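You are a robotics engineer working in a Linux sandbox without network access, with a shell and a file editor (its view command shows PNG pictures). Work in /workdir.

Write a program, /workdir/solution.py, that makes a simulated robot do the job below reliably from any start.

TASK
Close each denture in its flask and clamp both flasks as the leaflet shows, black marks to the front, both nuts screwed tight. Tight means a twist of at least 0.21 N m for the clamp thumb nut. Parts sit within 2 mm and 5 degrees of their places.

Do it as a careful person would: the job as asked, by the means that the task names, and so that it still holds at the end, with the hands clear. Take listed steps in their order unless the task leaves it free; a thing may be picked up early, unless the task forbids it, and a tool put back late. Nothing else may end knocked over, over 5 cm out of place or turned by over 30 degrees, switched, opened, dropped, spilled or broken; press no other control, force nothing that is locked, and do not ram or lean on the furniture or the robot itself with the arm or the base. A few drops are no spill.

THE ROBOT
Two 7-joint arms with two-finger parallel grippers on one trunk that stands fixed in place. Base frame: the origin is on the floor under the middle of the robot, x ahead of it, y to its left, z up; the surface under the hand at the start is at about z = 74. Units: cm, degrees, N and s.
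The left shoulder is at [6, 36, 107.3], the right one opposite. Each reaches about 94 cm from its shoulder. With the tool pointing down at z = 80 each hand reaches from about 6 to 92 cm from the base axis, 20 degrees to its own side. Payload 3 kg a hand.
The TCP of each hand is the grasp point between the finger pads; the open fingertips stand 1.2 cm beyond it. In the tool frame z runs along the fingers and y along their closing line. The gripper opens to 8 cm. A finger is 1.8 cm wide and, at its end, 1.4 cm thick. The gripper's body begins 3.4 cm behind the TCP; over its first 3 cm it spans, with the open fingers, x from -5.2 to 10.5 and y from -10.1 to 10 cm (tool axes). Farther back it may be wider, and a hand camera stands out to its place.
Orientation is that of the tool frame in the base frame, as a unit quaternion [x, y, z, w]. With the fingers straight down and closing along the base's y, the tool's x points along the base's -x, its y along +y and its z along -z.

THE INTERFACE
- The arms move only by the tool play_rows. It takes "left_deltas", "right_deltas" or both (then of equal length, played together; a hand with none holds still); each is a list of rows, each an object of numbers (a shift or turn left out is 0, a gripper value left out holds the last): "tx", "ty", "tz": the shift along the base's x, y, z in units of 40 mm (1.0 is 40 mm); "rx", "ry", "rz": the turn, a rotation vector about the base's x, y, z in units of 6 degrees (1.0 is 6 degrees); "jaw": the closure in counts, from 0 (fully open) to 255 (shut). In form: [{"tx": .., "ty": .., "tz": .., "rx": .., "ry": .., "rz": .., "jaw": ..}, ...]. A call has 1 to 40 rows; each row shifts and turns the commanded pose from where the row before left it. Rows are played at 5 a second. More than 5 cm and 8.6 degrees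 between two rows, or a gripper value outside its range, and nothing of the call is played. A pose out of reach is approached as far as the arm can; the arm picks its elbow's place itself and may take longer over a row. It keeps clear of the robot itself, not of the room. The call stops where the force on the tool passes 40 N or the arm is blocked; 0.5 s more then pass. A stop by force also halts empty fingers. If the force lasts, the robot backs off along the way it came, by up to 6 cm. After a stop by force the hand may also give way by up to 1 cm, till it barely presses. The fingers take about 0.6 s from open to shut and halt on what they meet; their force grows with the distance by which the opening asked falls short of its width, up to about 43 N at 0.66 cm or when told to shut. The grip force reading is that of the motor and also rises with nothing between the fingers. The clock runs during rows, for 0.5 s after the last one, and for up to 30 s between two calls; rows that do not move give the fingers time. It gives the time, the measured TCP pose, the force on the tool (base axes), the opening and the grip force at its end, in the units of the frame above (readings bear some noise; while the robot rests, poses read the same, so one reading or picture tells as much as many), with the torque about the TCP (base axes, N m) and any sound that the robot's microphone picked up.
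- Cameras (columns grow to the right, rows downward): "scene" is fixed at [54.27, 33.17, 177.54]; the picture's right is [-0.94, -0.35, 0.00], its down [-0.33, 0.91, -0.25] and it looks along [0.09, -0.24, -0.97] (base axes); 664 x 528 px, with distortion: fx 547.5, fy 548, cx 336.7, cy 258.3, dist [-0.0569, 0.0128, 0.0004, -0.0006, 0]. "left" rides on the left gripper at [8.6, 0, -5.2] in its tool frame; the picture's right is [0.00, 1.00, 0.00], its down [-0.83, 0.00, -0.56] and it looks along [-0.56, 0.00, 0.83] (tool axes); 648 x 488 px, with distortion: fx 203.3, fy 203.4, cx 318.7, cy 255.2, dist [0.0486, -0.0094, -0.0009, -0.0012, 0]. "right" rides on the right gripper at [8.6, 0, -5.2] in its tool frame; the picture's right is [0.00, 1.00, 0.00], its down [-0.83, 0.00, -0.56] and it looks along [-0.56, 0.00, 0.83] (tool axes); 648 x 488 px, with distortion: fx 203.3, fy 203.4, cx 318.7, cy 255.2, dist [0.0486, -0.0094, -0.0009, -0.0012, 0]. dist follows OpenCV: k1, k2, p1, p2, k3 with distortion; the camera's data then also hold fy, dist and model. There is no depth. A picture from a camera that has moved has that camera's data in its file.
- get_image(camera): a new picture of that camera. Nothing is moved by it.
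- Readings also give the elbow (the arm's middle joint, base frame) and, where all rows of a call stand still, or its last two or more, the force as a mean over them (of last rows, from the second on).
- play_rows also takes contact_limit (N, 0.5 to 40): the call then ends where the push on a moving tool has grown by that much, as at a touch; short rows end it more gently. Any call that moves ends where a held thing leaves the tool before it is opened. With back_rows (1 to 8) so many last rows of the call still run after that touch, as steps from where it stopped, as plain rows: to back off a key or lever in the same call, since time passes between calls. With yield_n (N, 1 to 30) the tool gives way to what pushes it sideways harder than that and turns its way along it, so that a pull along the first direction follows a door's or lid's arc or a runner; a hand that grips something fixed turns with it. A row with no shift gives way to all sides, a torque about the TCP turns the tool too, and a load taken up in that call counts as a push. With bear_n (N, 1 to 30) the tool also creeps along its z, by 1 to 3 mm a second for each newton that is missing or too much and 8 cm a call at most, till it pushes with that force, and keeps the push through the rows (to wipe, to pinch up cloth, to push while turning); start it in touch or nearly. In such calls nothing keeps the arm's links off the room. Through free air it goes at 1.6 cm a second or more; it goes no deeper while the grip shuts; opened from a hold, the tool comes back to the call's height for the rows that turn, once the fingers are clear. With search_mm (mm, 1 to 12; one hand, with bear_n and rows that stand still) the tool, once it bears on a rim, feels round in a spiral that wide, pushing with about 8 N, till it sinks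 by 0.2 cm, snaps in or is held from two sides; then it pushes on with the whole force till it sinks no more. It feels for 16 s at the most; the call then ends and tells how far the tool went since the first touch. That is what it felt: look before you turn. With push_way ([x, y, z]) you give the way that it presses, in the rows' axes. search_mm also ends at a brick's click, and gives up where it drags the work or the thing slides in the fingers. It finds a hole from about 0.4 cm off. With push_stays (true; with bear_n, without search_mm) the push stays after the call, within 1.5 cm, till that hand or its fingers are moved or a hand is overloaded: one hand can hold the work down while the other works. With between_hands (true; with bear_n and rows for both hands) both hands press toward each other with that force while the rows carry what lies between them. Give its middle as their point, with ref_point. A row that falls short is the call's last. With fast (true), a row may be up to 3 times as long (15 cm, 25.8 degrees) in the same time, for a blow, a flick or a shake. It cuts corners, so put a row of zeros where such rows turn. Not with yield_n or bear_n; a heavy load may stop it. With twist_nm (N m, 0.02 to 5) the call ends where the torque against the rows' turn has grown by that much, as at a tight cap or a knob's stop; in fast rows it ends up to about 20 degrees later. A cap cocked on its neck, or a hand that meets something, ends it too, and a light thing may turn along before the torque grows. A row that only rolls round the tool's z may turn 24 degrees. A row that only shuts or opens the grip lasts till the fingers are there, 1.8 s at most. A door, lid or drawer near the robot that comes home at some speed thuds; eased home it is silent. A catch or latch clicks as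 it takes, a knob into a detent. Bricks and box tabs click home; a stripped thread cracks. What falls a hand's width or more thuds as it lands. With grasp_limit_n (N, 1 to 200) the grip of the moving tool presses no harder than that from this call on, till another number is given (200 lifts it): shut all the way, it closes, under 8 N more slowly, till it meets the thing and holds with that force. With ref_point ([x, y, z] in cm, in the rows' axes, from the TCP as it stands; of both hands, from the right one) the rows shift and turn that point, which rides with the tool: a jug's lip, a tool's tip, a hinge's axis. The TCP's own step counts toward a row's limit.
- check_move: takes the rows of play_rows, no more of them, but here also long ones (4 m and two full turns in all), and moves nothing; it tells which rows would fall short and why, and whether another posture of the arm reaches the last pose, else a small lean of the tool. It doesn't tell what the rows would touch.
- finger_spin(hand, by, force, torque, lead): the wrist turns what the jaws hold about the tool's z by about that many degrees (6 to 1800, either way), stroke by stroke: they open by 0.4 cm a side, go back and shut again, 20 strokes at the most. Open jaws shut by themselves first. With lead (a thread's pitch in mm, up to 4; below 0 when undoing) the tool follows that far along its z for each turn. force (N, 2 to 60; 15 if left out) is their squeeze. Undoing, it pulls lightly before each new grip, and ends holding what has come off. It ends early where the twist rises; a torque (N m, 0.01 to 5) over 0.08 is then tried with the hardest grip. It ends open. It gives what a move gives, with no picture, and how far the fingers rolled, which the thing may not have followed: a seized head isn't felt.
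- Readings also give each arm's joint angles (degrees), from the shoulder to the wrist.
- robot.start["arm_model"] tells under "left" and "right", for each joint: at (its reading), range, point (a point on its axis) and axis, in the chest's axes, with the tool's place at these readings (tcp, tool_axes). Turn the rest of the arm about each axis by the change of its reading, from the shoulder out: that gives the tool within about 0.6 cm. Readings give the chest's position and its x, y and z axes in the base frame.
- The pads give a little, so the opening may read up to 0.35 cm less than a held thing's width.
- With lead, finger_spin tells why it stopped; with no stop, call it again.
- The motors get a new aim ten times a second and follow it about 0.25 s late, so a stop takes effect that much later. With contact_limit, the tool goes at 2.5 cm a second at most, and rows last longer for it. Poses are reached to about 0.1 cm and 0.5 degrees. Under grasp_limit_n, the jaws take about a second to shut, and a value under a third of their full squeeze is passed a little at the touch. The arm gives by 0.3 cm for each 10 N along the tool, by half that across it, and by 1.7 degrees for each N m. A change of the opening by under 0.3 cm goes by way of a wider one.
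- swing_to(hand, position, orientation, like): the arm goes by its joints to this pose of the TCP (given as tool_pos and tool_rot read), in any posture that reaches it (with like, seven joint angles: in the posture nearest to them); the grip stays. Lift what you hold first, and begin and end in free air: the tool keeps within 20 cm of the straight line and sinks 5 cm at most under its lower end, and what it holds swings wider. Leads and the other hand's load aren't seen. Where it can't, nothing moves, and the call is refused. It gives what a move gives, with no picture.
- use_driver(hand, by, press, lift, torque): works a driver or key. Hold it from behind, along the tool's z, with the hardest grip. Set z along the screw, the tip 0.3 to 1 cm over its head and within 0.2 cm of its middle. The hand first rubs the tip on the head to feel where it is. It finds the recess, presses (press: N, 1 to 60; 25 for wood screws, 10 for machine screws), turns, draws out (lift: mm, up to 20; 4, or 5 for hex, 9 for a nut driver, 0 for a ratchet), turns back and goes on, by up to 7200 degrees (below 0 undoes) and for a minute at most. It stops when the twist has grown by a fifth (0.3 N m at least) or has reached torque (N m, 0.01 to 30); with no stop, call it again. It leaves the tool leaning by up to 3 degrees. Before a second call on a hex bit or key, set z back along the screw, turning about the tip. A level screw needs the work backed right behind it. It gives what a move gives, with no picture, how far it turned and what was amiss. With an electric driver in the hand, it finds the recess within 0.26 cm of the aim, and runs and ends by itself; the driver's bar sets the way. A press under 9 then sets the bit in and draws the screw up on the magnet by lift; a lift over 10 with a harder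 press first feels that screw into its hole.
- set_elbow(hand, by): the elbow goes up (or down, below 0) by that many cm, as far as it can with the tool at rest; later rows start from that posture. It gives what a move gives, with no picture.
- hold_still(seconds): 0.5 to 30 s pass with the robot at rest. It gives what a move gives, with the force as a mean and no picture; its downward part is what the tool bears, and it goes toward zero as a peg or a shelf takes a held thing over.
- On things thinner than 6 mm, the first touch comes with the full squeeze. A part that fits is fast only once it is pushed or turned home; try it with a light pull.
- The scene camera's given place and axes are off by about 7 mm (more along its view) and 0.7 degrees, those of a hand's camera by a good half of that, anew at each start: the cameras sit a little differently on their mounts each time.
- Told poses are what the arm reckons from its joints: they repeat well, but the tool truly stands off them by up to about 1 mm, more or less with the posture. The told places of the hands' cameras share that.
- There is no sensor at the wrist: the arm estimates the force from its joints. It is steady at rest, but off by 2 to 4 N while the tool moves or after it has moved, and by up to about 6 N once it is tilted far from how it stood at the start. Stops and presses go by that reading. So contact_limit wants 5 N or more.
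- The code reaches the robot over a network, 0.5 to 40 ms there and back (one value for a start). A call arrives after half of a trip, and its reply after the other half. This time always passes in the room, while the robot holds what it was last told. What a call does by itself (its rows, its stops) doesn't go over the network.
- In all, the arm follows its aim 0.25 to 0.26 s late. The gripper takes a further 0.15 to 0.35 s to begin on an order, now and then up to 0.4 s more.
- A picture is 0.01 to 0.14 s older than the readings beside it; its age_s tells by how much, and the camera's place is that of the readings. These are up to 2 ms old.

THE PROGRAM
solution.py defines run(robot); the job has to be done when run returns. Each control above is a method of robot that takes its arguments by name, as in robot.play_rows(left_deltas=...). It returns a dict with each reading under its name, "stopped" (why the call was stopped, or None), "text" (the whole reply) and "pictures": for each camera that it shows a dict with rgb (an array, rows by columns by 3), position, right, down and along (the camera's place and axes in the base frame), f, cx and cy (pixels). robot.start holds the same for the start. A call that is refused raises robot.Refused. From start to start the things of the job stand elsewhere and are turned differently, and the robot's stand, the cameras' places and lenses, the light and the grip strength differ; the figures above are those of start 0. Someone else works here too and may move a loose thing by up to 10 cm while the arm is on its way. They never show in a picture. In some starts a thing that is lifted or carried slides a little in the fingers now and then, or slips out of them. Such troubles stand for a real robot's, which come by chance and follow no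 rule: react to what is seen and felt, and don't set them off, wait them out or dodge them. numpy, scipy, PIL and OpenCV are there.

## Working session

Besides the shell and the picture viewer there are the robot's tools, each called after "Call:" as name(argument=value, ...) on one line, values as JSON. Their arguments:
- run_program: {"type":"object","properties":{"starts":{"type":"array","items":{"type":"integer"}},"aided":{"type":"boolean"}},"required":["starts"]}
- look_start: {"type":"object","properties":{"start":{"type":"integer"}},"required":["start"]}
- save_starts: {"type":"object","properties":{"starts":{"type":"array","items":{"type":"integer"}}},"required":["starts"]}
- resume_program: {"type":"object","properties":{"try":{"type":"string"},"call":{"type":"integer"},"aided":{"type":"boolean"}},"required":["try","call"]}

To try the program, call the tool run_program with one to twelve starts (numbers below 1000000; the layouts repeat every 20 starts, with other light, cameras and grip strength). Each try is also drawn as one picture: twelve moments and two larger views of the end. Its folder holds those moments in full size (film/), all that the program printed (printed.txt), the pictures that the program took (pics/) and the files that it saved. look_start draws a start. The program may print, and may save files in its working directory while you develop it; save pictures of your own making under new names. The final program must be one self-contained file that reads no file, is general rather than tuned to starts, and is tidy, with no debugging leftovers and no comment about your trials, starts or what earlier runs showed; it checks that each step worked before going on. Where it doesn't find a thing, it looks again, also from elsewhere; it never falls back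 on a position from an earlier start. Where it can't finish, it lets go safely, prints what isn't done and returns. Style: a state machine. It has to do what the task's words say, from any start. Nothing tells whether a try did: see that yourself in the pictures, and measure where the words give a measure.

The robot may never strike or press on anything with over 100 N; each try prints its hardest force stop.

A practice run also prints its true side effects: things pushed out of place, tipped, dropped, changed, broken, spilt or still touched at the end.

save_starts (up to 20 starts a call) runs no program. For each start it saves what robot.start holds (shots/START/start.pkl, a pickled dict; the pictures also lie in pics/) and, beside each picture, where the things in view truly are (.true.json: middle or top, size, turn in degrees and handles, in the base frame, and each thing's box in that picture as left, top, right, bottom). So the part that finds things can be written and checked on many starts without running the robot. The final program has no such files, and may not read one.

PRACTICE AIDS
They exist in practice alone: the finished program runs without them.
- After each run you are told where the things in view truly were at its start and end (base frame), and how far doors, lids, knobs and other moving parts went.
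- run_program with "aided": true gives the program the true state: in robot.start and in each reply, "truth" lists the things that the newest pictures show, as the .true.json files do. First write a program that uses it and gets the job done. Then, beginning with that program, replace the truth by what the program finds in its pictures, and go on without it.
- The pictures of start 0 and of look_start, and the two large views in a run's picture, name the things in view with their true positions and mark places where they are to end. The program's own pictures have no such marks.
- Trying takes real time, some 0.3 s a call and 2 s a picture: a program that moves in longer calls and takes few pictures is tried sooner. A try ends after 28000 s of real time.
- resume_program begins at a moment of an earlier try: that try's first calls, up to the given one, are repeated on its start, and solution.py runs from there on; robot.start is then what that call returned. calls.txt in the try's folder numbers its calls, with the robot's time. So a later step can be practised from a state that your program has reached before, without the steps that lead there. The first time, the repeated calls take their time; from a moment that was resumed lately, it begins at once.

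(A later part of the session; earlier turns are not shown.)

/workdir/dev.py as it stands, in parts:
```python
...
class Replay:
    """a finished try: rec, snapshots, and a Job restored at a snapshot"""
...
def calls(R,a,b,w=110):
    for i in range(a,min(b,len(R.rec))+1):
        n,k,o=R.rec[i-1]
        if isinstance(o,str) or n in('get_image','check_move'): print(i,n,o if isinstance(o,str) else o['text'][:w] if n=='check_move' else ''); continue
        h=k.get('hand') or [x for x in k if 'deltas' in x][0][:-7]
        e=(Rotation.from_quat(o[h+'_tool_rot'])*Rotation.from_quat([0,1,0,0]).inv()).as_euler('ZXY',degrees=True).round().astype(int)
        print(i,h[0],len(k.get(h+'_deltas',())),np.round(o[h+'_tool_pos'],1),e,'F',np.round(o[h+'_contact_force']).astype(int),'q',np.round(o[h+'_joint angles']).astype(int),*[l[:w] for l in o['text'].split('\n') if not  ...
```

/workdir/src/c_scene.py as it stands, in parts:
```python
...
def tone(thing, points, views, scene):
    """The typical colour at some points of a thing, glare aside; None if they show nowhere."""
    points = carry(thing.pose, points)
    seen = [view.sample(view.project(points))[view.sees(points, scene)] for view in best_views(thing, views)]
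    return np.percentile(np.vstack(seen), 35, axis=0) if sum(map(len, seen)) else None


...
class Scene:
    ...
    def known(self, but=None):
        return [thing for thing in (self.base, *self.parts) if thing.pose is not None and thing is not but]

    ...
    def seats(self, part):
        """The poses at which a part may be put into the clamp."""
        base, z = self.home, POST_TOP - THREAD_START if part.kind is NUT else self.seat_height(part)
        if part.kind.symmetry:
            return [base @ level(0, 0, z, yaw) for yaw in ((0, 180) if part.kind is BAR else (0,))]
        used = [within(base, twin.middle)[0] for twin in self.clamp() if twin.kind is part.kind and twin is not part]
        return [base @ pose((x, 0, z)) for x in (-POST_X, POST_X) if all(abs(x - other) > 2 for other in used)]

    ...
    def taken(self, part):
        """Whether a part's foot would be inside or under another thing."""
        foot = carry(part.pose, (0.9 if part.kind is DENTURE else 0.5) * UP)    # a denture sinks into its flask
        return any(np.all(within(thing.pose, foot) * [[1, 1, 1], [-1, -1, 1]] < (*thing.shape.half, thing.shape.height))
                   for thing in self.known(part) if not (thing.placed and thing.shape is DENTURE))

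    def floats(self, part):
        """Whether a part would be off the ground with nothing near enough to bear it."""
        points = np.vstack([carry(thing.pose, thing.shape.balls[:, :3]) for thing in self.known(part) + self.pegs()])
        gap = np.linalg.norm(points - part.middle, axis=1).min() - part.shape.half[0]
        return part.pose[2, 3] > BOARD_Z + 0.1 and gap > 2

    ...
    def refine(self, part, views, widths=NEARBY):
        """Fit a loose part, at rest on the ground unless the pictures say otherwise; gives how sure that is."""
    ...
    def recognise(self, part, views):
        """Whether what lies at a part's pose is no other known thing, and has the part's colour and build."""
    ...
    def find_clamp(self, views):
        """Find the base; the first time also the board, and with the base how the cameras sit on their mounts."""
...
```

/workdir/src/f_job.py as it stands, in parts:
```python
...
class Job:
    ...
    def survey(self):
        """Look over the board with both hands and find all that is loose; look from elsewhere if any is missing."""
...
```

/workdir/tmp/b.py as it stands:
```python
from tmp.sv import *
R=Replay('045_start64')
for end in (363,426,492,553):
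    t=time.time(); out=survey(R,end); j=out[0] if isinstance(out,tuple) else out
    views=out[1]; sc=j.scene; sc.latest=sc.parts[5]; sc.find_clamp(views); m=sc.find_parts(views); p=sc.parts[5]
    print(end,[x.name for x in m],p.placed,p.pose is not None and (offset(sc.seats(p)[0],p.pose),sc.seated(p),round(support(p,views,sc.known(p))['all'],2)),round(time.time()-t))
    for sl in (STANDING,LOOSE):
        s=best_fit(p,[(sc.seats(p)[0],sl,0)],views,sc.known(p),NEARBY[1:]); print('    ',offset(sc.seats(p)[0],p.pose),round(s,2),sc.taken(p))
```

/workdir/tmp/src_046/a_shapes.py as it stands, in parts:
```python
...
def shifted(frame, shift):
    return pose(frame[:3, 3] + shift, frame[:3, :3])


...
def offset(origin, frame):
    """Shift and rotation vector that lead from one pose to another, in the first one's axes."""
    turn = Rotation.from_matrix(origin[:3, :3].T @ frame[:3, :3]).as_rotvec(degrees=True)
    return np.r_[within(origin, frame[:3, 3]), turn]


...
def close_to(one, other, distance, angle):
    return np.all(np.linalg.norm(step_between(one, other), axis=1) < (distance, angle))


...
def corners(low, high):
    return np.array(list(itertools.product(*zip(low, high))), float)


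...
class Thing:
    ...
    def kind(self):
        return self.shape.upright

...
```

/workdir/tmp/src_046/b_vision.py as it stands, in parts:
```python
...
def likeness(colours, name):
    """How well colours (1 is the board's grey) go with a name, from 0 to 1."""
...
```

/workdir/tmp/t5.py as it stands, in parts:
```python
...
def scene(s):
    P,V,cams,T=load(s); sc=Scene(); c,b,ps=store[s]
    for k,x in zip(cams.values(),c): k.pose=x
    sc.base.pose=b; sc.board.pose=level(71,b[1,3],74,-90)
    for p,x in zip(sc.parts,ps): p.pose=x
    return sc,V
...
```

```bash
cd /workdir && cat > tmp/c.py <<'E'
from tmp.sv import *
R=Replay('045_start64')
for end in (363,426,492,553):
    j,views=survey(R,end); sc=j.scene; sc.find_clamp(views); p=sc.parts[5]; seat=sc.seats(p)[0]
    for up in (0,.2,.4):
        p.pose=shifted(seat,up*UP); a=(sc.taken(p),sc.floats(p)); fit({p:LOOSE},views,sc.known(p)); s=sc.refine(p,views,NEARBY[1:])
        c=tone(p, corners((-0.4, 0.8, 0.3), (0.4, 1.5, 0.3)), views, sc.known(p))
        print(end,up,a,offset(seat,p.pose),round(s,2),sc.recognise(p,views),c)
E
./py tmp/c.py
```

```text
363 0 (False, np.False_) [-0.2   0.35  0.14  8.6  -1.91  2.86] 0.76 True [1.7  0.58 0.57]
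363 0.2 (False, np.False_) [-0.2   0.35  0.14  8.6  -1.91  2.9 ] 0.76 True [1.7  0.58 0.57]
363 0.4 (False, np.False_) [-0.2   0.35  0.14  8.6  -1.92  2.87] 0.76 True [1.7  0.58 0.57]
426 0 (False, np.False_) [-0.09 -0.25 -0.14 -4.38 -2.54  1.18] 0.78 False None
426 0.2 (False, np.False_) [ -0.2   -0.21   0.04 -13.57   7.69  -2.39] 0.5 True [1.59 0.58 0.56]
426 0.4 (False, np.False_) [ -0.12  -0.3    0.06 -18.57   0.82   1.01] 0.59 False None
492 0 (False, np.False_) [-0.02  0.15 -0.15 -3.06 -2.38 -0.29] 0.81 False None
492 0.2 (False, np.False_) [-0.02  0.15 -0.15 -2.88 -2.43 -0.24] 0.81 False None
492 0.4 (False, np.False_) [-0.02  0.16 -0.15 -2.8  -2.39 -0.24] 0.81 False None
553 0 (False, np.False_) [ 0.03  0.19 -0.09 -0.74 -2.43 -0.45] 0.78 True [1.65 0.51 0.47]
553 0.2 (False, np.False_) [ 0.03  0.19 -0.09 -0.73 -2.4  -0.46] 0.78 True [1.65 0.51 0.47]
553 0.4 (False, np.False_) [ 0.03  0.19 -0.09 -0.78 -2.43 -0.55] 0.78 True [1.65 0.51 0.47]
```

```bash
cd /workdir && cat > tmp/a.py <<'E'
from tmp.ed import ed
ed('c','corners((-0.4, 0.8, 0.3), (0.4, 1.5, 0.3))','corners((-0.4, 0.8, 0.5), (0.4, 1.5, 0.5))',
'''            if self.taken(part) or self.floats(part) or any(close_to(guess, other, 1.5, 360) for other in tried):
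                continue
''','''            repeated = len(tried) >= len(hints) and any(close_to(guess, other, 1.5, 360) for other in tried)
            if repeated or self.taken(part) or self.floats(part):
                continue
''',
'''            hints = [shifted(seat, self.aside + part.kind.sinks * UP) for seat in self.seats(part)]''',
'''            hints = [shifted(seat, self.aside + z * UP) for seat in self.seats(part) for z in (0, part.kind.sinks)]''',
'''len(tried) == 8:''','''len(tried) == len(hints) + 8:''')
E
./py tmp/a.py && ./py tmp/b.py | grep -v "^    "; grep -H -B1 -A1 "SETBACK" runs/04[02]_*/log.txt | grep SETBACK | cut -c6-110
```

```text
363 [] False (array([-0.2 ,  0.35,  0.14,  8.52, -1.88,  2.84]), False, np.float64(0.86)) 6
426 [] False (array([-0.09, -0.25, -0.14, -4.23, -2.56,  1.18]), np.False_, np.float64(0.88)) 13
492 [] False (array([-0.02,  0.15, -0.15, -3.06, -2.38, -0.29]), np.True_, np.float64(0.91)) 14
553 [] False (array([ 0.03,  0.19, -0.09, -0.74, -2.43, -0.45]), np.True_, np.float64(0.88)) 13
040_start42/log.txt: 298 SETBACK the silver flask bottom doesn't seem to sit in its place
040_start43/log.txt: 722 SETBACK the black nut isn't in the fingers as it should be
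040_start54/log.txt: 451 SETBACK the blue press bar isn't in the fingers as it should be
042_start46/log.txt:  77 SETBACK dropped on purpose
042_start46/log.txt: 144 SETBACK the brass flask bottom isn't in the fingers as it should be
042_start46/log.txt: 285 SETBACK dropped on purpose
042_start46/log.txt: 382 SETBACK dropped on purpose
042_start46/log.txt: 590 SETBACK dropped on purpose
042_start46/log.txt: 739 SETBACK dropped on purpose
042_start49/log.txt:  94 SETBACK dropped on purpose
042_start49/log.txt: 312 SETBACK dropped on purpose
042_start49/log.txt: 378 SETBACK the hand met something on its way into the clamp
042_start49/log.txt: 487 SETBACK dropped on purpose
042_start49/log.txt: 741 SETBACK dropped on purpose
042_start50/log.txt: 196 SETBACK the brass flask ring isn't in the fingers as it should be
042_start50/log.txt: 502 SETBACK the yellow spring isn't in the fingers as it should be
042_start50/log.txt: 565 SETBACK dropped on purpose
042_start50/log.txt: 705 SETBACK dropped on purpose
042_start50/log.txt: 798 SETBACK dropped on purpose
042_start50/log.txt: 922 SETBACK dropped on purpose
042_start51/log.txt:  73 SETBACK dropped on purpose
042_start51/log.txt: 165 SETBACK the brass flask bottom isn't in the fingers as it should be
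042_start51/log.txt: 260 SETBACK dropped on purpose
042_start51/log.txt: 441 SETBACK the fingers didn't get down to the silver flask bottom
042_start51/log.txt: 568 SETBACK dropped on purpose
042_start51/log.txt: 803 SETBACK dropped on purpose
042_start51/log.txt: 899 SETBACK dropped on purpose
042_start51/log.txt:1039 SETBACK the yellow spring isn't where it was
042_start51/log.txt:1133 SETBACK dropped on purpose
042_start52/log.txt: 203 SETBACK dropped on purpose
042_start52/log.txt: 496 SETBACK dropped on purpose
042_start52/log.txt: 664 SETBACK dropped on purpose
042_start55/log.txt: 195 SETBACK dropped on purpose
042_start55/log.txt: 328 SETBACK dropped on purpose
042_start55/log.txt: 421 SETBACK dropped on purpose
042_start55/log.txt: 512 SETBACK dropped on purpose
042_start55/log.txt: 604 SETBACK dropped on purpose
042_start55/log.txt: 713 SETBACK dropped on purpose
042_start55/log.txt: 854 SETBACK dropped on purpose
042_start55/log.txt: 909 SETBACK the black nut isn't where it was
```

```bash
cd /workdir && cat > tmp/c.py <<'E'
from tmp.sv import *
out={}
for d in sorted(glob.glob('runs/04[05]_*')):
    R=Replay(d[5:]); j,vs=survey(R,46); k=[x for x in R.snaps if x[1]=='choose'][0]; J=R.job(k[0],'choose')
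    for a,b in zip(j.arms,J.arms): a.camera.pose=b.camera.pose
    for p in (J.scene.parts[1],J.scene.parts[5]):
        for z in (.3,.5):
            c=tone(p,corners((-.4,.8,z),(.4,1.5,z)),vs,J.scene.known(p)); out.setdefault((p.colour,z),[]).append((c[1]/c[0],likeness(c,'red')))
    for i,(n,k,o) in enumerate(R.rec):
        if d[5:8]=='045' and not isinstance(o,str) and 'left the tool' in o['text']: print(d,i+1,[s[1] for s in R.snaps if s[0]<=i and not s[1].startswith('look')][-1])
for k in out: print(k,np.min(out[k],0),np.max(out[k],0))
E
./py tmp/c.py; for s in 63 64 67; do grep -v "^ *[0-9]*      *[a-z]" runs/045_start$s/log.txt | grep -B2 -A6 "SETBACK the [ysb]" | grep -v "seen $\|cpu\|base s" | cut -c1-150; done
```

```text
runs/045_start64 719 place
runs/045_start67 615 recover
('pink', 0.3) [0.56 0.82] [0.71 1.  ]
('pink', 0.5) [0.56 0.98] [0.67 1.  ]
('red', 0.3) [0.3 1. ] [0.38 1.  ]
('red', 0.5) [0.31 1.  ] [0.39 1.  ]
  45 CHOOSE silver flask cover [ 73.6 -11.   75.3] c0 right  yrp[23. -0. -0.] [0.4 0.  1.3] o7.4 []  f12.6 -> approach
  50 SETBACK the silver flask cover isn't where it was
  98 CHOOSE silver flask cover [ 73.2 -16.9  75.3] c3 right  yrp[23. -0.  0.] [-1.6  0.   1.3] o7.4 []  f15.2 -> approach
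 108   lower touch=False above=0.06 F=[0.6, -0.7, -0.6]
 714   lower touch=False above=-0.08 F=[0.4, -1.3, -0.2]
 718   hold [-0.1  -0.05  1.81] pitch 0.8 w1.74 s0.71 
 719 SETBACK the yellow spring isn't in the fingers as it should be
 768   CHECK True yellow spring [ 0.02 -0.05 -0.02 -0.01  0.02  6.3 ] 
 768 TOPPLED yellow spring  0.0
 770 CHOOSE yellow spring [59.2 22.3 75.6] c0 left  yrp[-146.   -0.    0.] [1.2 0.  1.3] o3.3 []  f0.0 -> approach
  93   lower touch=False above=0.04 F=[-1.2, -0.1, 0.7]
  94 SETBACK the silver flask cover isn't in the fingers as it should be
 145 CHOOSE silver flask cover [83.8  5.8 75.3] c6 left  yrp[-49.   0. -23.] [-1.6  0.   1.6] o7.4 []  f12.4 -> approach
 156   lower touch=False above=-0.04 F=[-1.7, -0.3, 4.0]
--
 612   lower touch=False above=0.01 F=[1.3, -0.1, 0.1]
 614 SETBACK the black nut isn't in the fingers as it should be
 663   CHECK True black nut [ 0.04 -0.06 -0.13 -0.   -0.07 -6.8 ] 
 664 CHOOSE black nut [ 82.1 -11.9  75.6] c25 right  yrp[ 58.   0. -23.] [-0.   0.   1.7] o4.7 []  f0.0 -> approach
```

```bash
cd /workdir && grep CHOOSE runs/045_start67/log.txt | head -4 | cut -c1-160; cat > tmp/a.py <<'E'
from dev import *
R=Replay('045_start67'); calls(R,92,97,60); print([R.rec[i][2]['left_width'] for i in (92,93,94)])
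calls(R,612,616,160); print([R.rec[i][2]['right_width'] for i in (611,612,613,614)])
E
./py tmp/a.py; grep -A3 "^ 60[0-9] CHOOSE" runs/045_start67/log.txt | cut -c1-160; grep -h "CHOOSE silver flask cover" runs/040_start47/log.txt | head -2 | cut -c1-160
```

```text
  45 CHOOSE silver flask bottom [ 71.6 -10.7  75.8] c4 right  yrp[-9. -0.  0.] [2.8 0.  1.7] o7.4 []  f6.9 -> approach
  67 CHOOSE clamp base [74.   3.4 75.6] c24 left PULL[  0.  -10.4] yrp[-90.   0. -11.] [-9.6 -2.7  2. ] o4.0 []  f8.8 -> slide_base
  80 CHOOSE silver flask cover [86.1  7.7 75.1] c19 left  yrp[-53.  -7. -17.] [-2.8 -0.7  1.6] o8.0 []  f19.6 -> approach
 145 CHOOSE silver flask cover [83.8  5.8 75.3] c6 left  yrp[-49.   0. -23.] [-1.6  0.   1.6] o7.4 []  f12.4 -> approach
92 l 1 [84.   9.6 81.2] [-53  -8 -17] F [-1 -2  2] q [  8  72  16  46   2  55 -40]
93 l 16 [84.   9.6 76.8] [-53  -8 -17] F [-1  0  1] q [ 10  79  16  38   2  55 -41]
94 l 1 [84.2  9.7 77.2] [-53  -8 -17] F [2 1 7] q [ 10  79  16  39   2  55 -41]
95 l 3 [84.2  9.7 77.2] [-53  -8 -17] F [2 1 8] q [ 10  79  16  39   2  55 -41]
96 l 1 [84.2  9.7 77.2] [-53  -8 -17] F [ 2 -1  1] q [ 10  79  16  39   2  55 -41]
97 r 3 [ 66.  -45.9 101. ] [0 0 0] F [-1  0  0] q [ -2  14  -7 110   2  56 -11]
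[8.01, 0.0, 0.0]
612 r 15 [ 82.  -11.6  76.5] [ 60   0 -23] F [1 0 0] q [  2  66  20  69   0  31 -51]
613 r 1 [ 82.  -11.6  76.5] [ 59   0 -23] F [0 1 0] q [  2  66  20  69   0  31 -51]
614 r 2 [ 82.  -11.6  78.5] [ 60   0 -23] F [1 0 0] q [  2  63  20  71   0  32 -50]
615 l 3 [ 66.  46. 101.] [0 0 0] F [-1  1  0] q [ -6  14  -4 110   1  57 -10] stopped in row 3 (right hand): the held thing left the tool; the commanded pose is now the measured one
616 r 3 [ 82.  -11.6  78.5] [ 59   0 -23] F [1 0 1] q [  2  63  20  71   0  32 -50]
[4.63, 3.04, 2.31, 0.0]
 603 CHOOSE black nut [ 82.  -11.6  75.6] c25 right  yrp[ 60.   0. -23.] [0.  0.  1.7] o4.7 []  f0.0 -> approach
 607   seen 
 612   lower touch=False above=0.01 F=[1.3, -0.1, 0.1]
 614 SETBACK the black nut isn't in the fingers as it should be
  82 CHOOSE silver flask cover [86.   7.7 75.2] c49 left PULL[-5.3  0. ] yrp[-90.   2.   0.] [-5.8 -2.8  1.5] o8.0 []  f22.1 -> approach
  95 CHOOSE silver flask cover [82.4  8.6 75.3] c3 left  yrp[-26.   0. -12.] [-0.4  0.   1.5] o7.4 []  f0.5 -> approach
```

```bash
cd /workdir && ./build
```

```text
2054 solution.py
```

Call:
run_program(starts=[70,71,72,73,74,75,76,77,78,79], aided=true)

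```text
start 70: the program crashed; ended at 0 s after 0 calls; force stops 0; side effects: none; picture: runs/047_start70/film.png
truly, at the start (base frame, cm): brass flask bottom middle [64.9, 15.8, 76.1], turned 179.0 degrees; pink denture middle [73.5, 26.0, 75.6], turned -90.0 degrees; brass flask ring middle [56.9, 26.6, 76.2], turned 70.0 degrees; brass flask cover middle [75.5, 15.8, 75.6], turned 70.0 degrees; silver flask bottom middle [60.5, -18.6, 76.1], turned 109.0 degrees; red denture middle [73.7, -30.8, 75.6], turned 9.0 degrees; silver flask ring middle [63.5, -30.0, 76.2], turned -90.0 degrees; silver flask cover middle [73.1, -20.5, 75.6], turned -93.0 degrees; blue press bar middle [59.6, -2.4, 75.3], turned 171.0 degrees; yellow clamp spring middle [83.6, -10.9, 75.9], turned -179.0 degrees; yellow clamp spring middle [89.7, -8.3, 75.1], turned 84.0 degrees; clamp thumb nut middle [83.5, -20.3, 75.6], turned -15.0 degrees; clamp thumb nut middle [82.5, -25.8, 75.6], turned -135.0 degrees; teal t-shirt middle [68.6, -55.0, 78.5], its own corners (two of the hem, then the upper outer ends) [[73.0, -41.4, 74.6], [70.5, -55.0, 74.5], [60.9, -46.4, 74.7], [76.5, -48.0, 74.5]], the middle of its top edge [67.7, -68.9, 75.3], 13% lying open; grey parts board middle [71.0, -1.5, 75.0], turned -90.0 degrees; flask clamp base middle [74.0, -1.5, 83.0], turned -90.0 degrees
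truly, at the end (base frame, cm): brass flask bottom middle [64.9, 15.8, 76.1], turned 179.0 degrees; pink denture middle [73.5, 26.0, 75.6], turned -90.0 degrees; brass flask ring middle [56.9, 26.6, 76.2], turned 70.0 degrees; brass flask cover middle [75.5, 15.8, 75.6], turned 70.0 degrees; silver flask bottom middle [60.5, -18.6, 76.1], turned 109.0 degrees; red denture middle [73.7, -30.8, 75.6], turned 9.0 degrees; silver flask ring middle [63.5, -30.0, 76.2], turned -90.0 degrees; silver flask cover middle [73.1, -20.5, 75.6], turned -93.0 degrees; blue press bar middle [59.6, -2.4, 75.3], turned 171.0 degrees; yellow clamp spring middle [83.6, -10.9, 75.9], turned -179.0 degrees; yellow clamp spring middle [89.7, -8.3, 75.1], turned 84.0 degrees; clamp thumb nut middle [83.5, -20.3, 75.6], turned -15.0 degrees; clamp thumb nut middle [82.5, -25.8, 75.6], turned -135.0 degrees; teal t-shirt middle [68.6, -55.0, 78.5], its own corners (two of the hem, then the upper outer ends) [[73.0, -41.4, 74.6], [70.5, -55.0, 74.5], [60.9, -46.4, 74.7], [76.5, -48.0, 74.5]], the middle of its top edge [67.7, -68.9, 75.3], 13% lying open; grey parts board middle [71.0, -1.5, 75.0], turned -90.0 degrees; flask clamp base middle [74.0, -1.5, 83.0], turned -90.0 degrees
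Traceback (most recent call last):
  File "solution.py", line 2022, in <module>
    if callable(_f) and _f.__code__.co_argcount == 1 and _f.__doc__ and _n not in ('run', 'stroke', 'hover'):
                        ^^^^^^^^^^^
AttributeError: 'staticmethod' object has no attribute '__code__'. Did you mean: '__call__'?

start 71: the program crashed; ended at 0 s after 0 calls; force stops 0; side effects: none; picture: runs/047_start71/film.png
truly, at the start (base frame, cm): brass flask bottom middle [83.3, -1.2, 76.1], turned 92.0 degrees; pink denture middle [73.5, 31.0, 75.6], turned -90.0 degrees; brass flask ring middle [55.8, 29.0, 76.2], turned 17.0 degrees; brass flask cover middle [62.3, 18.4, 75.6], turned 117.0 degrees; silver flask bottom middle [55.6, -15.9, 76.0], turned 91.0 degrees; red denture middle [73.5, -24.0, 75.6], turned -90.0 degrees; silver flask ring middle [63.5, -25.0, 76.2], turned -90.0 degrees; silver flask cover middle [85.5, 12.7, 75.6], turned 125.0 degrees; blue press bar middle [59.0, -0.7, 75.3], turned 18.0 degrees; yellow clamp spring middle [79.6, 29.0, 75.9], turned -147.0 degrees; yellow clamp spring middle [83.3, 33.2, 75.9], turned -123.0 degrees; clamp thumb nut middle [83.2, -10.8, 75.6], turned 46.0 degrees; clamp thumb nut middle [82.0, -18.5, 75.6], turned -90.0 degrees; teal t-shirt middle [68.6, -50.0, 78.5], its own corners (two of the hem, then the upper outer ends) [[73.0, -36.4, 74.6], [70.4, -50.0, 74.5], [60.9, -41.4, 74.7], [76.5, -43.0, 74.5]], the middle of its top edge [67.7, -64.0, 75.3], 13% lying open; flask clamp base middle [74.0, 3.5, 83.0], turned -90.0 degrees; grey parts board middle [71.0, 3.5, 75.0], turned -90.0 degrees
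truly, at the end (base frame, cm): brass flask bottom middle [83.3, -1.2, 76.1], turned 92.0 degrees; pink denture middle [73.5, 31.0, 75.6], turned -90.0 degrees; brass flask ring middle [55.8, 29.0, 76.2], turned 17.0 degrees; brass flask cover middle [62.3, 18.4, 75.6], turned 117.0 degrees; silver flask bottom middle [55.6, -15.9, 76.0], turned 91.0 degrees; red denture middle [73.5, -24.0, 75.6], turned -90.0 degrees; silver flask ring middle [63.5, -25.0, 76.2], turned -90.0 degrees; silver flask cover middle [85.5, 12.7, 75.6], turned 125.0 degrees; blue press bar middle [59.0, -0.7, 75.3], turned 18.0 degrees; yellow clamp spring middle [79.6, 29.0, 75.9], turned -147.0 degrees; yellow clamp spring middle [83.3, 33.2, 75.9], turned -123.0 degrees; clamp thumb nut middle [83.2, -10.8, 75.6], turned 46.0 degrees; clamp thumb nut middle [82.0, -18.5, 75.6], turned -90.0 degrees; teal t-shirt middle [68.6, -50.0, 78.5], its own corners (two of the hem, then the upper outer ends) [[73.0, -36.4, 74.6], [70.4, -50.0, 74.5], [60.9, -41.4, 74.7], [76.5, -43.0, 74.5]], the middle of its top edge [67.7, -64.0, 75.3], 13% lying open; flask clamp base middle [74.0, 3.5, 83.0], turned -90.0 degrees; grey parts board middle [71.0, 3.5, 75.0], turned -90.0 degrees
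Traceback (most recent call last):
  File "solution.py", line 2022, in <module>
    if callable(_f) and _f.__code__.co_argcount == 1 and _f.__doc__ and _n not in ('run', 'stroke', 'hover'):
                        ^^^^^^^^^^^
AttributeError: 'staticmethod' object has no attribute '__code__'. Did you mean: '__call__'?

start 72: the program crashed; ended at 0 s after 0 calls; force stops 0; side effects: none; picture: runs/047_start72/film.png
truly, at the start (base frame, cm): brass flask bottom middle [85.6, -5.2, 76.1], turned 98.0 degrees; pink denture middle [73.5, 21.0, 75.6], turned -90.0 degrees; brass flask ring middle [57.3, 11.9, 76.2], turned 0.0 degrees; brass flask cover middle [71.2, 9.0, 75.6], turned -60.0 degrees; silver flask bottom middle [57.1, -22.6, 76.1], turned 13.0 degrees; red denture middle [73.4, -35.9, 75.6], turned 95.0 degrees; silver flask ring middle [65.0, -33.0, 76.2], turned -93.0 degrees; silver flask cover middle [73.5, -23.0, 75.6], turned -90.0 degrees; blue press bar middle [62.5, 19.9, 75.3], turned -1.0 degrees; yellow clamp spring middle [78.4, 18.6, 75.9], turned 86.0 degrees; yellow clamp spring middle [82.0, 20.5, 75.9], turned 34.0 degrees; clamp thumb nut middle [82.4, -18.9, 75.6], turned 25.0 degrees; clamp thumb nut middle [82.0, -28.5, 75.6], turned -90.0 degrees
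truly, at the end (base frame, cm): brass flask bottom middle [85.6, -5.2, 76.1], turned 98.0 degrees; pink denture middle [73.5, 21.0, 75.6], turned -90.0 degrees; brass flask ring middle [57.3, 11.9, 76.2], turned 0.0 degrees; brass flask cover middle [71.2, 9.0, 75.6], turned -60.0 degrees; silver flask bottom middle [57.1, -22.6, 76.1], turned 13.0 degrees; red denture middle [73.4, -35.9, 75.6], turned 95.0 degrees; silver flask ring middle [65.0, -33.0, 76.2], turned -93.0 degrees; silver flask cover middle [73.5, -23.0, 75.6], turned -90.0 degrees; blue press bar middle [62.5, 19.9, 75.3], turned -1.0 degrees; yellow clamp spring middle [78.4, 18.6, 75.9], turned 86.0 degrees; yellow clamp spring middle [82.0, 20.5, 75.9], turned 34.0 degrees; clamp thumb nut middle [82.4, -18.9, 75.6], turned 25.0 degrees; clamp thumb nut middle [82.0, -28.5, 75.6], turned -90.0 degrees
Traceback (most recent call last):
  File "solution.py", line 2022, in <module>
    if callable(_f) and _f.__code__.co_argcount == 1 and _f.__doc__ and _n not in ('run', 'stroke', 'hover'):
                        ^^^^^^^^^^^
AttributeError: 'staticmethod' object has no attribute '__code__'. Did you mean: '__call__'?

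start 73: the program crashed; ended at 0 s after 0 calls; force stops 0; side effects: none; picture: runs/047_start73/film.png
truly, at the start (base frame, cm): brass flask bottom middle [55.6, 26.3, 76.0], turned -15.0 degrees; pink denture middle [73.5, 36.0, 75.6], turned -90.0 degrees; brass flask ring middle [81.9, 37.5, 76.2], turned 83.0 degrees; brass flask cover middle [73.5, 25.0, 75.6], turned -90.0 degrees; silver flask bottom middle [62.8, 12.1, 76.1], turned 82.0 degrees; red denture middle [73.5, -19.0, 75.6], turned -90.0 degrees; silver flask ring middle [57.5, -22.4, 76.2], turned 63.0 degrees; silver flask cover middle [73.5, -8.0, 75.6], turned -90.0 degrees; blue press bar middle [54.5, 6.8, 75.0], turned -94.0 degrees; yellow clamp spring middle [84.0, 0.1, 75.9], turned 100.0 degrees; yellow clamp spring middle [94.3, 33.4, 75.1], turned -7.0 degrees; clamp thumb nut middle [80.7, -4.7, 75.6], turned 66.0 degrees; clamp thumb nut middle [82.0, -13.5, 75.6], turned -90.0 degrees; grey parts board middle [71.0, 8.5, 75.0], turned -90.0 degrees; flask clamp base middle [74.0, 8.5, 83.0], turned -90.0 degrees; teal t-shirt middle [68.6, -45.0, 78.5], its own corners (two of the hem, then the upper outer ends) [[73.0, -31.4, 74.6], [70.4, -45.0, 74.5], [60.9, -36.4, 74.7], [76.5, -38.0, 74.5]], the middle of its top edge [67.7, -59.0, 75.3], 13% lying open
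truly, at the end (base frame, cm): brass flask bottom middle [55.6, 26.3, 76.0], turned -15.0 degrees; pink denture middle [73.5, 36.0, 75.6], turned -90.0 degrees; brass flask ring middle [81.9, 37.5, 76.2], turned 83.0 degrees; brass flask cover middle [73.5, 25.0, 75.6], turned -90.0 degrees; silver flask bottom middle [62.8, 12.1, 76.1], turned 82.0 degrees; red denture middle [73.5, -19.0, 75.6], turned -90.0 degrees; silver flask ring middle [57.5, -22.4, 76.2], turned 63.0 degrees; silver flask cover middle [73.5, -8.0, 75.6], turned -90.0 degrees; blue press bar middle [54.5, 6.8, 75.0], turned -94.0 degrees; yellow clamp spring middle [84.0, 0.1, 75.9], turned 100.0 degrees; yellow clamp spring middle [94.3, 33.4, 75.1], turned -7.0 degrees; clamp thumb nut middle [80.7, -4.7, 75.6], turned 66.0 degrees; clamp thumb nut middle [82.0, -13.5, 75.6], turned -90.0 degrees; grey parts board middle [71.0, 8.5, 75.0], turned -90.0 degrees; flask clamp base middle [74.0, 8.5, 83.0], turned -90.0 degrees; teal t-shirt middle [68.6, -45.0, 78.5], its own corners (two of the hem, then the upper outer ends) [[73.0, -31.4, 74.6], [70.4, -45.0, 74.5], [60.9, -36.4, 74.7], [76.5, -38.0, 74.5]], the middle of its top edge [67.7, -59.0, 75.3], 13% lying open
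Traceback (most recent call last):
  File "solution.py", line 2022, in <module>
    if callable(_f) and _f.__code__.co_argcount == 1 and _f.__doc__ and _n not in ('run', 'stroke', 'hover'):
                        ^^^^^^^^^^^
AttributeError: 'staticmethod' object has no attribute '__code__'. Did you mean: '__call__'?

start 74: the program crashed; ended at 0 s after 0 calls; force stops 0; side effects: none; picture: runs/047_start74/film.png
truly, at the start (base frame, cm): brass flask bottom middle [77.3, 27.2, 76.1], turned 31.0 degrees; pink denture middle [73.5, 36.0, 75.6], turned -90.0 degrees; brass flask ring middle [63.5, 37.0, 76.2], turned -90.0 degrees; brass flask cover middle [75.7, -7.1, 75.6], turned -85.0 degrees; silver flask bottom middle [61.3, 12.1, 76.1], turned 83.0 degrees; red denture middle [73.5, -19.0, 75.6], turned -90.0 degrees; silver flask ring middle [56.5, -16.9, 76.2], turned 39.0 degrees; silver flask cover middle [86.9, 14.2, 75.5], turned 113.0 degrees; blue press bar middle [53.5, -0.6, 74.5], turned 89.0 degrees; yellow clamp spring middle [65.4, -5.7, 75.9], turned 129.0 degrees; yellow clamp spring middle [87.5, 3.0, 75.1], turned -134.0 degrees; clamp thumb nut middle [83.8, -6.4, 75.6], turned 80.0 degrees; clamp thumb nut middle [82.3, -16.3, 75.6], turned -146.0 degrees; grey parts board middle [71.0, 8.5, 75.0], turned -90.0 degrees; flask clamp base middle [74.0, 8.5, 83.0], turned -90.0 degrees; teal t-shirt middle [68.6, -45.0, 78.5], its own corners (two of the hem, then the upper outer ends) [[73.0, -31.4, 74.6], [70.5, -45.0, 74.5], [60.9, -36.4, 74.7], [76.5, -38.0, 74.5]], the middle of its top edge [67.7, -58.9, 75.3], 13% lying open
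truly, at the end (base frame, cm): brass flask bottom middle [77.3, 27.2, 76.1], turned 31.0 degrees; pink denture middle [73.5, 36.0, 75.6], turned -90.0 degrees; brass flask ring middle [63.5, 37.0, 76.2], turned -90.0 degrees; brass flask cover middle [75.7, -7.1, 75.6], turned -85.0 degrees; silver flask bottom middle [61.3, 12.1, 76.1], turned 83.0 degrees; red denture middle [73.5, -19.0, 75.6], turned -90.0 degrees; silver flask ring middle [56.5, -16.9, 76.2], turned 39.0 degrees; silver flask cover middle [86.9, 14.2, 75.5], turned 113.0 degrees; blue press bar middle [53.5, -0.6, 74.5], turned 89.0 degrees; yellow clamp spring middle [65.4, -5.7, 75.9], turned 129.0 degrees; yellow clamp spring middle [87.5, 3.0, 75.1], turned -134.0 degrees; clamp thumb nut middle [83.8, -6.4, 75.6], turned 80.0 degrees; clamp thumb nut middle [82.3, -16.3, 75.6], turned -146.0 degrees; grey parts board middle [71.0, 8.5, 75.0], turned -90.0 degrees; flask clamp base middle [74.0, 8.5, 83.0], turned -90.0 degrees; teal t-shirt middle [68.6, -45.0, 78.5], its own corners (two of the hem, then the upper outer ends) [[73.0, -31.4, 74.6], [70.5, -45.0, 74.5], [60.9, -36.4, 74.7], [76.5, -38.0, 74.5]], the middle of its top edge [67.7, -58.9, 75.3], 13% lying open
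Traceback (most recent call last):
  File "solution.py", line 2022, in <module>
    if callable(_f) and _f.__code__.co_argcount == 1 and _f.__doc__ and _n not in ('run', 'stroke', 'hover'):
                        ^^^^^^^^^^^
AttributeError: 'staticmethod' object has no attribute '__code__'. Did you mean: '__call__'?

start 75: the program crashed; ended at 0 s after 0 calls; force stops 0; side effects: none; picture: runs/047_start75/film.png
truly, at the start (base frame, cm): brass flask bottom middle [63.5, 19.5, 76.1], turned -90.0 degrees; pink denture middle [73.9, 29.5, 75.6], turned 111.0 degrees; brass flask ring middle [60.8, 31.4, 76.2], turned 11.0 degrees; brass flask cover middle [73.5, 20.0, 75.6], turned -90.0 degrees; silver flask bottom middle [57.9, -12.4, 76.1], turned 99.0 degrees; red denture middle [73.5, -24.0, 75.6], turned -90.0 degrees; silver flask ring middle [56.4, -22.6, 76.2], turned 179.0 degrees; silver flask cover middle [73.5, -13.0, 75.6], turned -90.0 degrees; blue press bar middle [62.0, 3.5, 75.3], turned -90.0 degrees; yellow clamp spring middle [58.1, 25.0, 75.9], turned 173.0 degrees; yellow clamp spring middle [87.8, 16.8, 75.1], turned -15.0 degrees; clamp thumb nut middle [80.2, -8.0, 75.6], turned -175.0 degrees; clamp thumb nut middle [80.0, -19.0, 75.6], turned -92.0 degrees; flask clamp base middle [74.0, 3.5, 83.0], turned -90.0 degrees; grey parts board middle [71.0, 3.5, 75.0], turned -90.0 degrees; folded teal t-shirt middle [75.2, 55.2, 76.9], turned -89.0 degrees
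truly, at the end (base frame, cm): brass flask bottom middle [63.5, 19.5, 76.1], turned -90.0 degrees; pink denture middle [73.9, 29.5, 75.6], turned 111.0 degrees; brass flask ring middle [60.8, 31.4, 76.2], turned 11.0 degrees; brass flask cover middle [73.5, 20.0, 75.6], turned -90.0 degrees; silver flask bottom middle [57.9, -12.4, 76.1], turned 99.0 degrees; red denture middle [73.5, -24.0, 75.6], turned -90.0 degrees; silver flask ring middle [56.4, -22.6, 76.2], turned 179.0 degrees; silver flask cover middle [73.5, -13.0, 75.6], turned -90.0 degrees; blue press bar middle [62.0, 3.5, 75.3], turned -90.0 degrees; yellow clamp spring middle [58.1, 25.0, 75.9], turned 173.0 degrees; yellow clamp spring middle [87.8, 16.8, 75.1], turned -15.0 degrees; clamp thumb nut middle [80.2, -8.0, 75.6], turned -175.0 degrees; clamp thumb nut middle [80.0, -19.0, 75.6], turned -92.0 degrees; flask clamp base middle [74.0, 3.5, 83.0], turned -90.0 degrees; grey parts board middle [71.0, 3.5, 75.0], turned -90.0 degrees; folded teal t-shirt middle [75.2, 55.2, 76.9], turned -89.0 degrees
Traceback (most recent call last):
  File "solution.py", line 2022, in <module>
    if callable(_f) and _f.__code__.co_argcount == 1 and _f.__doc__ and _n not in ('run', 'stroke', 'hover'):
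                        ^^^^^^^^^^^
AttributeError: 'staticmethod' object has no attribute '__code__'. Did you mean: '__call__'?

start 76: the program crashed; ended at 0 s after 0 calls; force stops 0; side effects: none; picture: runs/047_start76/film.png
truly, at the start (base frame, cm): brass flask bottom middle [59.1, 25.0, 76.1], turned 4.0 degrees; pink denture middle [75.1, 29.9, 75.6], turned 111.0 degrees; brass flask ring middle [84.3, 7.5, 76.2], turned 78.0 degrees; brass flask cover middle [73.5, 20.0, 75.6], turned -90.0 degrees; silver flask bottom middle [60.4, -11.5, 76.1], turned -131.0 degrees; red denture middle [73.5, -24.0, 75.6], turned -90.0 degrees; silver flask ring middle [55.5, -27.6, 76.1], turned -82.0 degrees; silver flask cover middle [71.9, -14.4, 75.6], turned -108.0 degrees; blue press bar middle [60.1, 4.5, 75.3], turned -7.0 degrees; yellow clamp spring middle [88.7, 24.2, 75.1], turned -96.0 degrees; yellow clamp spring middle [65.1, 33.9, 75.9], turned 130.0 degrees; clamp thumb nut middle [83.3, -5.7, 75.6], turned 68.0 degrees; clamp thumb nut middle [83.6, -17.8, 75.6], turned 166.0 degrees; teal t-shirt middle [68.6, -50.0, 78.5], its own corners (two of the hem, then the upper outer ends) [[73.0, -36.4, 74.6], [70.5, -50.0, 74.5], [60.9, -41.4, 74.7], [76.5, -43.0, 74.5]], the middle of its top edge [67.7, -63.9, 75.3], 13% lying open; grey parts board middle [71.0, 3.5, 75.0], turned -90.0 degrees; flask clamp base middle [74.0, 3.5, 83.0], turned -90.0 degrees
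truly, at the end (base frame, cm): brass flask bottom middle [59.1, 25.0, 76.1], turned 4.0 degrees; pink denture middle [75.1, 29.9, 75.6], turned 111.0 degrees; brass flask ring middle [84.3, 7.5, 76.2], turned 78.0 degrees; brass flask cover middle [73.5, 20.0, 75.6], turned -90.0 degrees; silver flask bottom middle [60.4, -11.5, 76.1], turned -131.0 degrees; red denture middle [73.5, -24.0, 75.6], turned -90.0 degrees; silver flask ring middle [55.5, -27.6, 76.1], turned -82.0 degrees; silver flask cover middle [71.9, -14.4, 75.6], turned -108.0 degrees; blue press bar middle [60.1, 4.5, 75.3], turned -7.0 degrees; yellow clamp spring middle [88.7, 24.2, 75.1], turned -96.0 degrees; yellow clamp spring middle [65.1, 33.9, 75.9], turned 130.0 degrees; clamp thumb nut middle [83.3, -5.7, 75.6], turned 68.0 degrees; clamp thumb nut middle [83.6, -17.8, 75.6], turned 166.0 degrees; teal t-shirt middle [68.6, -50.0, 78.5], its own corners (two of the hem, then the upper outer ends) [[73.0, -36.4, 74.6], [70.5, -50.0, 74.5], [60.9, -41.4, 74.7], [76.5, -43.0, 74.5]], the middle of its top edge [67.7, -63.9, 75.3], 13% lying open; grey parts board middle [71.0, 3.5, 75.0], turned -90.0 degrees; flask clamp base middle [74.0, 3.5, 83.0], turned -90.0 degrees
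Traceback (most recent call last):
  File "solution.py", line 2022, in <module>
    if callable(_f) and _f.__code__.co_argcount == 1 and _f.__doc__ and _n not in ('run', 'stroke', 'hover'):
                        ^^^^^^^^^^^
AttributeError: 'staticmethod' object has no attribute '__code__'. Did you mean: '__call__'?

start 77: the program crashed; ended at 0 s after 0 calls; force stops 0; side effects: none; picture: runs/047_start77/film.png
truly, at the start (base frame, cm): brass flask bottom middle [84.1, 3.1, 76.1], turned -101.0 degrees; pink denture middle [75.9, 23.6, 75.6], turned 128.0 degrees; brass flask ring middle [78.3, 13.9, 76.2], turned -90.0 degrees; brass flask cover middle [65.5, 14.5, 75.6], turned -116.0 degrees; silver flask bottom middle [61.5, -4.4, 76.1], turned -13.0 degrees; red denture middle [73.5, -29.0, 75.6], turned -90.0 degrees; silver flask ring middle [61.1, -32.0, 76.2], turned 88.0 degrees; silver flask cover middle [71.4, -16.8, 75.6], turned -60.0 degrees; blue press bar middle [55.1, 12.0, 75.1], turned 83.0 degrees; yellow clamp spring middle [82.0, 27.1, 75.9], turned 17.0 degrees; yellow clamp spring middle [88.6, 10.8, 75.1], turned -103.0 degrees; clamp thumb nut middle [83.0, -14.2, 75.6], turned -165.0 degrees; clamp thumb nut middle [82.6, -26.4, 75.6], turned 175.0 degrees; grey parts board middle [71.0, -1.5, 75.0], turned -90.0 degrees; flask clamp base middle [74.0, -1.5, 83.0], turned -90.0 degrees
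truly, at the end (base frame, cm): brass flask bottom middle [84.1, 3.1, 76.1], turned -101.0 degrees; pink denture middle [75.9, 23.6, 75.6], turned 128.0 degrees; brass flask ring middle [78.3, 13.9, 76.2], turned -90.0 degrees; brass flask cover middle [65.5, 14.5, 75.6], turned -116.0 degrees; silver flask bottom middle [61.5, -4.4, 76.1], turned -13.0 degrees; red denture middle [73.5, -29.0, 75.6], turned -90.0 degrees; silver flask ring middle [61.1, -32.0, 76.2], turned 88.0 degrees; silver flask cover middle [71.4, -16.8, 75.6], turned -60.0 degrees; blue press bar middle [55.1, 12.0, 75.1], turned 83.0 degrees; yellow clamp spring middle [82.0, 27.1, 75.9], turned 17.0 degrees; yellow clamp spring middle [88.6, 10.8, 75.1], turned -103.0 degrees; clamp thumb nut middle [83.0, -14.2, 75.6], turned -165.0 degrees; clamp thumb nut middle [82.6, -26.4, 75.6], turned 175.0 degrees; grey parts board middle [71.0, -1.5, 75.0], turned -90.0 degrees; flask clamp base middle [74.0, -1.5, 83.0], turned -90.0 degrees
Traceback (most recent call last):
  File "solution.py", line 2022, in <module>
    if callable(_f) and _f.__code__.co_argcount == 1 and _f.__doc__ and _n not in ('run', 'stroke', 'hover'):
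                        ^^^^^^^^^^^
AttributeError: 'staticmethod' object has no attribute '__code__'. Did you mean: '__call__'?

start 78: the program crashed; ended at 0 s after 0 calls; force stops 0; side effects: none; picture: runs/047_start78/film.png
truly, at the start (base frame, cm): brass flask bottom middle [58.8, 20.5, 76.1], turned -14.0 degrees; pink denture middle [73.5, 31.0, 75.6], turned -90.0 degrees; brass flask ring middle [60.0, 31.7, 76.2], turned 95.0 degrees; brass flask cover middle [73.5, 20.0, 75.6], turned -90.0 degrees; silver flask bottom middle [54.5, 4.5, 75.8], turned 87.0 degrees; red denture middle [73.8, -21.9, 75.6], turned -10.0 degrees; silver flask ring middle [82.7, -26.5, 76.2], turned -3.0 degrees; silver flask cover middle [56.4, -27.8, 75.6], turned 2.0 degrees; blue press bar middle [61.3, -15.7, 75.3], turned -38.0 degrees; yellow clamp spring middle [84.1, -1.9, 75.9], turned 33.0 degrees; yellow clamp spring middle [85.5, 17.8, 75.9], turned -153.0 degrees; clamp thumb nut middle [83.3, -12.8, 75.6], turned -103.0 degrees; clamp thumb nut middle [82.0, -18.5, 75.6], turned -90.0 degrees; flask clamp base middle [74.0, 3.5, 83.0], turned -90.0 degrees; grey parts board middle [71.0, 3.5, 75.0], turned -90.0 degrees; folded teal t-shirt middle [75.1, 55.3, 76.9], turned -89.0 degrees
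truly, at the end (base frame, cm): brass flask bottom middle [58.8, 20.5, 76.1], turned -14.0 degrees; pink denture middle [73.5, 31.0, 75.6], turned -90.0 degrees; brass flask ring middle [60.0, 31.7, 76.2], turned 95.0 degrees; brass flask cover middle [73.5, 20.0, 75.6], turned -90.0 degrees; silver flask bottom middle [54.5, 4.5, 75.8], turned 87.0 degrees; red denture middle [73.8, -21.9, 75.6], turned -10.0 degrees; silver flask ring middle [82.7, -26.5, 76.2], turned -3.0 degrees; silver flask cover middle [56.4, -27.8, 75.6], turned 2.0 degrees; blue press bar middle [61.3, -15.7, 75.3], turned -38.0 degrees; yellow clamp spring middle [84.1, -1.9, 75.9], turned 33.0 degrees; yellow clamp spring middle [85.5, 17.8, 75.9], turned -153.0 degrees; clamp thumb nut middle [83.3, -12.8, 75.6], turned -103.0 degrees; clamp thumb nut middle [82.0, -18.5, 75.6], turned -90.0 degrees; flask clamp base middle [74.0, 3.5, 83.0], turned -90.0 degrees; grey parts board middle [71.0, 3.5, 75.0], turned -90.0 degrees; folded teal t-shirt middle [75.1, 55.3, 76.9], turned -89.0 degrees
Traceback (most recent call last):
  File "solution.py", line 2022, in <module>
    if callable(_f) and _f.__code__.co_argcount == 1 and _f.__doc__ and _n not in ('run', 'stroke', 'hover'):
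                        ^^^^^^^^^^^
AttributeError: 'staticmethod' object has no attribute '__code__'. Did you mean: '__call__'?

start 79: the program crashed; ended at 0 s after 0 calls; force stops 0; side effects: none; picture: runs/047_start79/film.png
truly, at the start (base frame, cm): brass flask bottom middle [60.4, 21.7, 76.1], turned -7.0 degrees; pink denture middle [72.2, 31.5, 75.6], turned -34.0 degrees; brass flask ring middle [80.8, 31.8, 76.2], turned 82.0 degrees; brass flask cover middle [73.5, 20.0, 75.6], turned -90.0 degrees; silver flask bottom middle [63.4, -9.3, 76.1], turned -100.0 degrees; red denture middle [73.5, -24.0, 75.6], turned -90.0 degrees; silver flask ring middle [83.2, -28.2, 76.2], turned -1.0 degrees; silver flask cover middle [62.3, -26.6, 75.6], turned -153.0 degrees; blue press bar middle [62.3, 5.5, 75.3], turned 95.0 degrees; yellow clamp spring middle [88.9, 16.2, 75.1], turned 57.0 degrees; yellow clamp spring middle [82.1, 19.8, 75.9], turned -170.0 degrees; clamp thumb nut middle [82.0, -13.0, 75.6], turned 141.0 degrees; clamp thumb nut middle [80.7, -21.8, 75.6], turned -117.0 degrees; teal t-shirt middle [68.6, -50.0, 78.5], its own corners (two of the hem, then the upper outer ends) [[73.0, -36.4, 74.6], [70.4, -50.0, 74.5], [60.9, -41.4, 74.7], [76.5, -43.0, 74.5]], the middle of its top edge [67.7, -64.0, 75.3], 13% lying open; flask clamp base middle [74.0, 3.5, 83.0], turned -90.0 degrees; grey parts board middle [71.0, 3.5, 75.0], turned -90.0 degrees
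truly, at the end (base frame, cm): brass flask bottom middle [60.4, 21.7, 76.1], turned -7.0 degrees; pink denture middle [72.2, 31.5, 75.6], turned -34.0 degrees; brass flask ring middle [80.8, 31.8, 76.2], turned 82.0 degrees; brass flask cover middle [73.5, 20.0, 75.6], turned -90.0 degrees; silver flask bottom middle [63.4, -9.3, 76.1], turned -100.0 degrees; red denture middle [73.5, -24.0, 75.6], turned -90.0 degrees; silver flask ring middle [83.2, -28.2, 76.2], turned -1.0 degrees; silver flask cover middle [62.3, -26.6, 75.6], turned -153.0 degrees; blue press bar middle [62.3, 5.5, 75.3], turned 95.0 degrees; yellow clamp spring middle [88.9, 16.2, 75.1], turned 57.0 degrees; yellow clamp spring middle [82.1, 19.8, 75.9], turned -170.0 degrees; clamp thumb nut middle [82.0, -13.0, 75.6], turned 141.0 degrees; clamp thumb nut middle [80.7, -21.8, 75.6], turned -117.0 degrees; teal t-shirt middle [68.6, -50.0, 78.5], its own corners (two of the hem, then the upper outer ends) [[73.0, -36.4, 74.6], [70.4, -50.0, 74.5], [60.9, -41.4, 74.7], [76.5, -43.0, 74.5]], the middle of its top edge [67.7, -64.0, 75.3], 13% lying open; flask clamp base middle [74.0, 3.5, 83.0], turned -90.0 degrees; grey parts board middle [71.0, 3.5, 75.0], turned -90.0 degrees
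Traceback (most recent call last):
  File "solution.py", line 2022, in <module>
    if callable(_f) and _f.__code__.co_argcount == 1 and _f.__doc__ and _n not in ('run', 'stroke', 'hover'):
                        ^^^^^^^^^^^
AttributeError: 'staticmethod' object has no attribute '__code__'. Did you mean: '__call__'?
```

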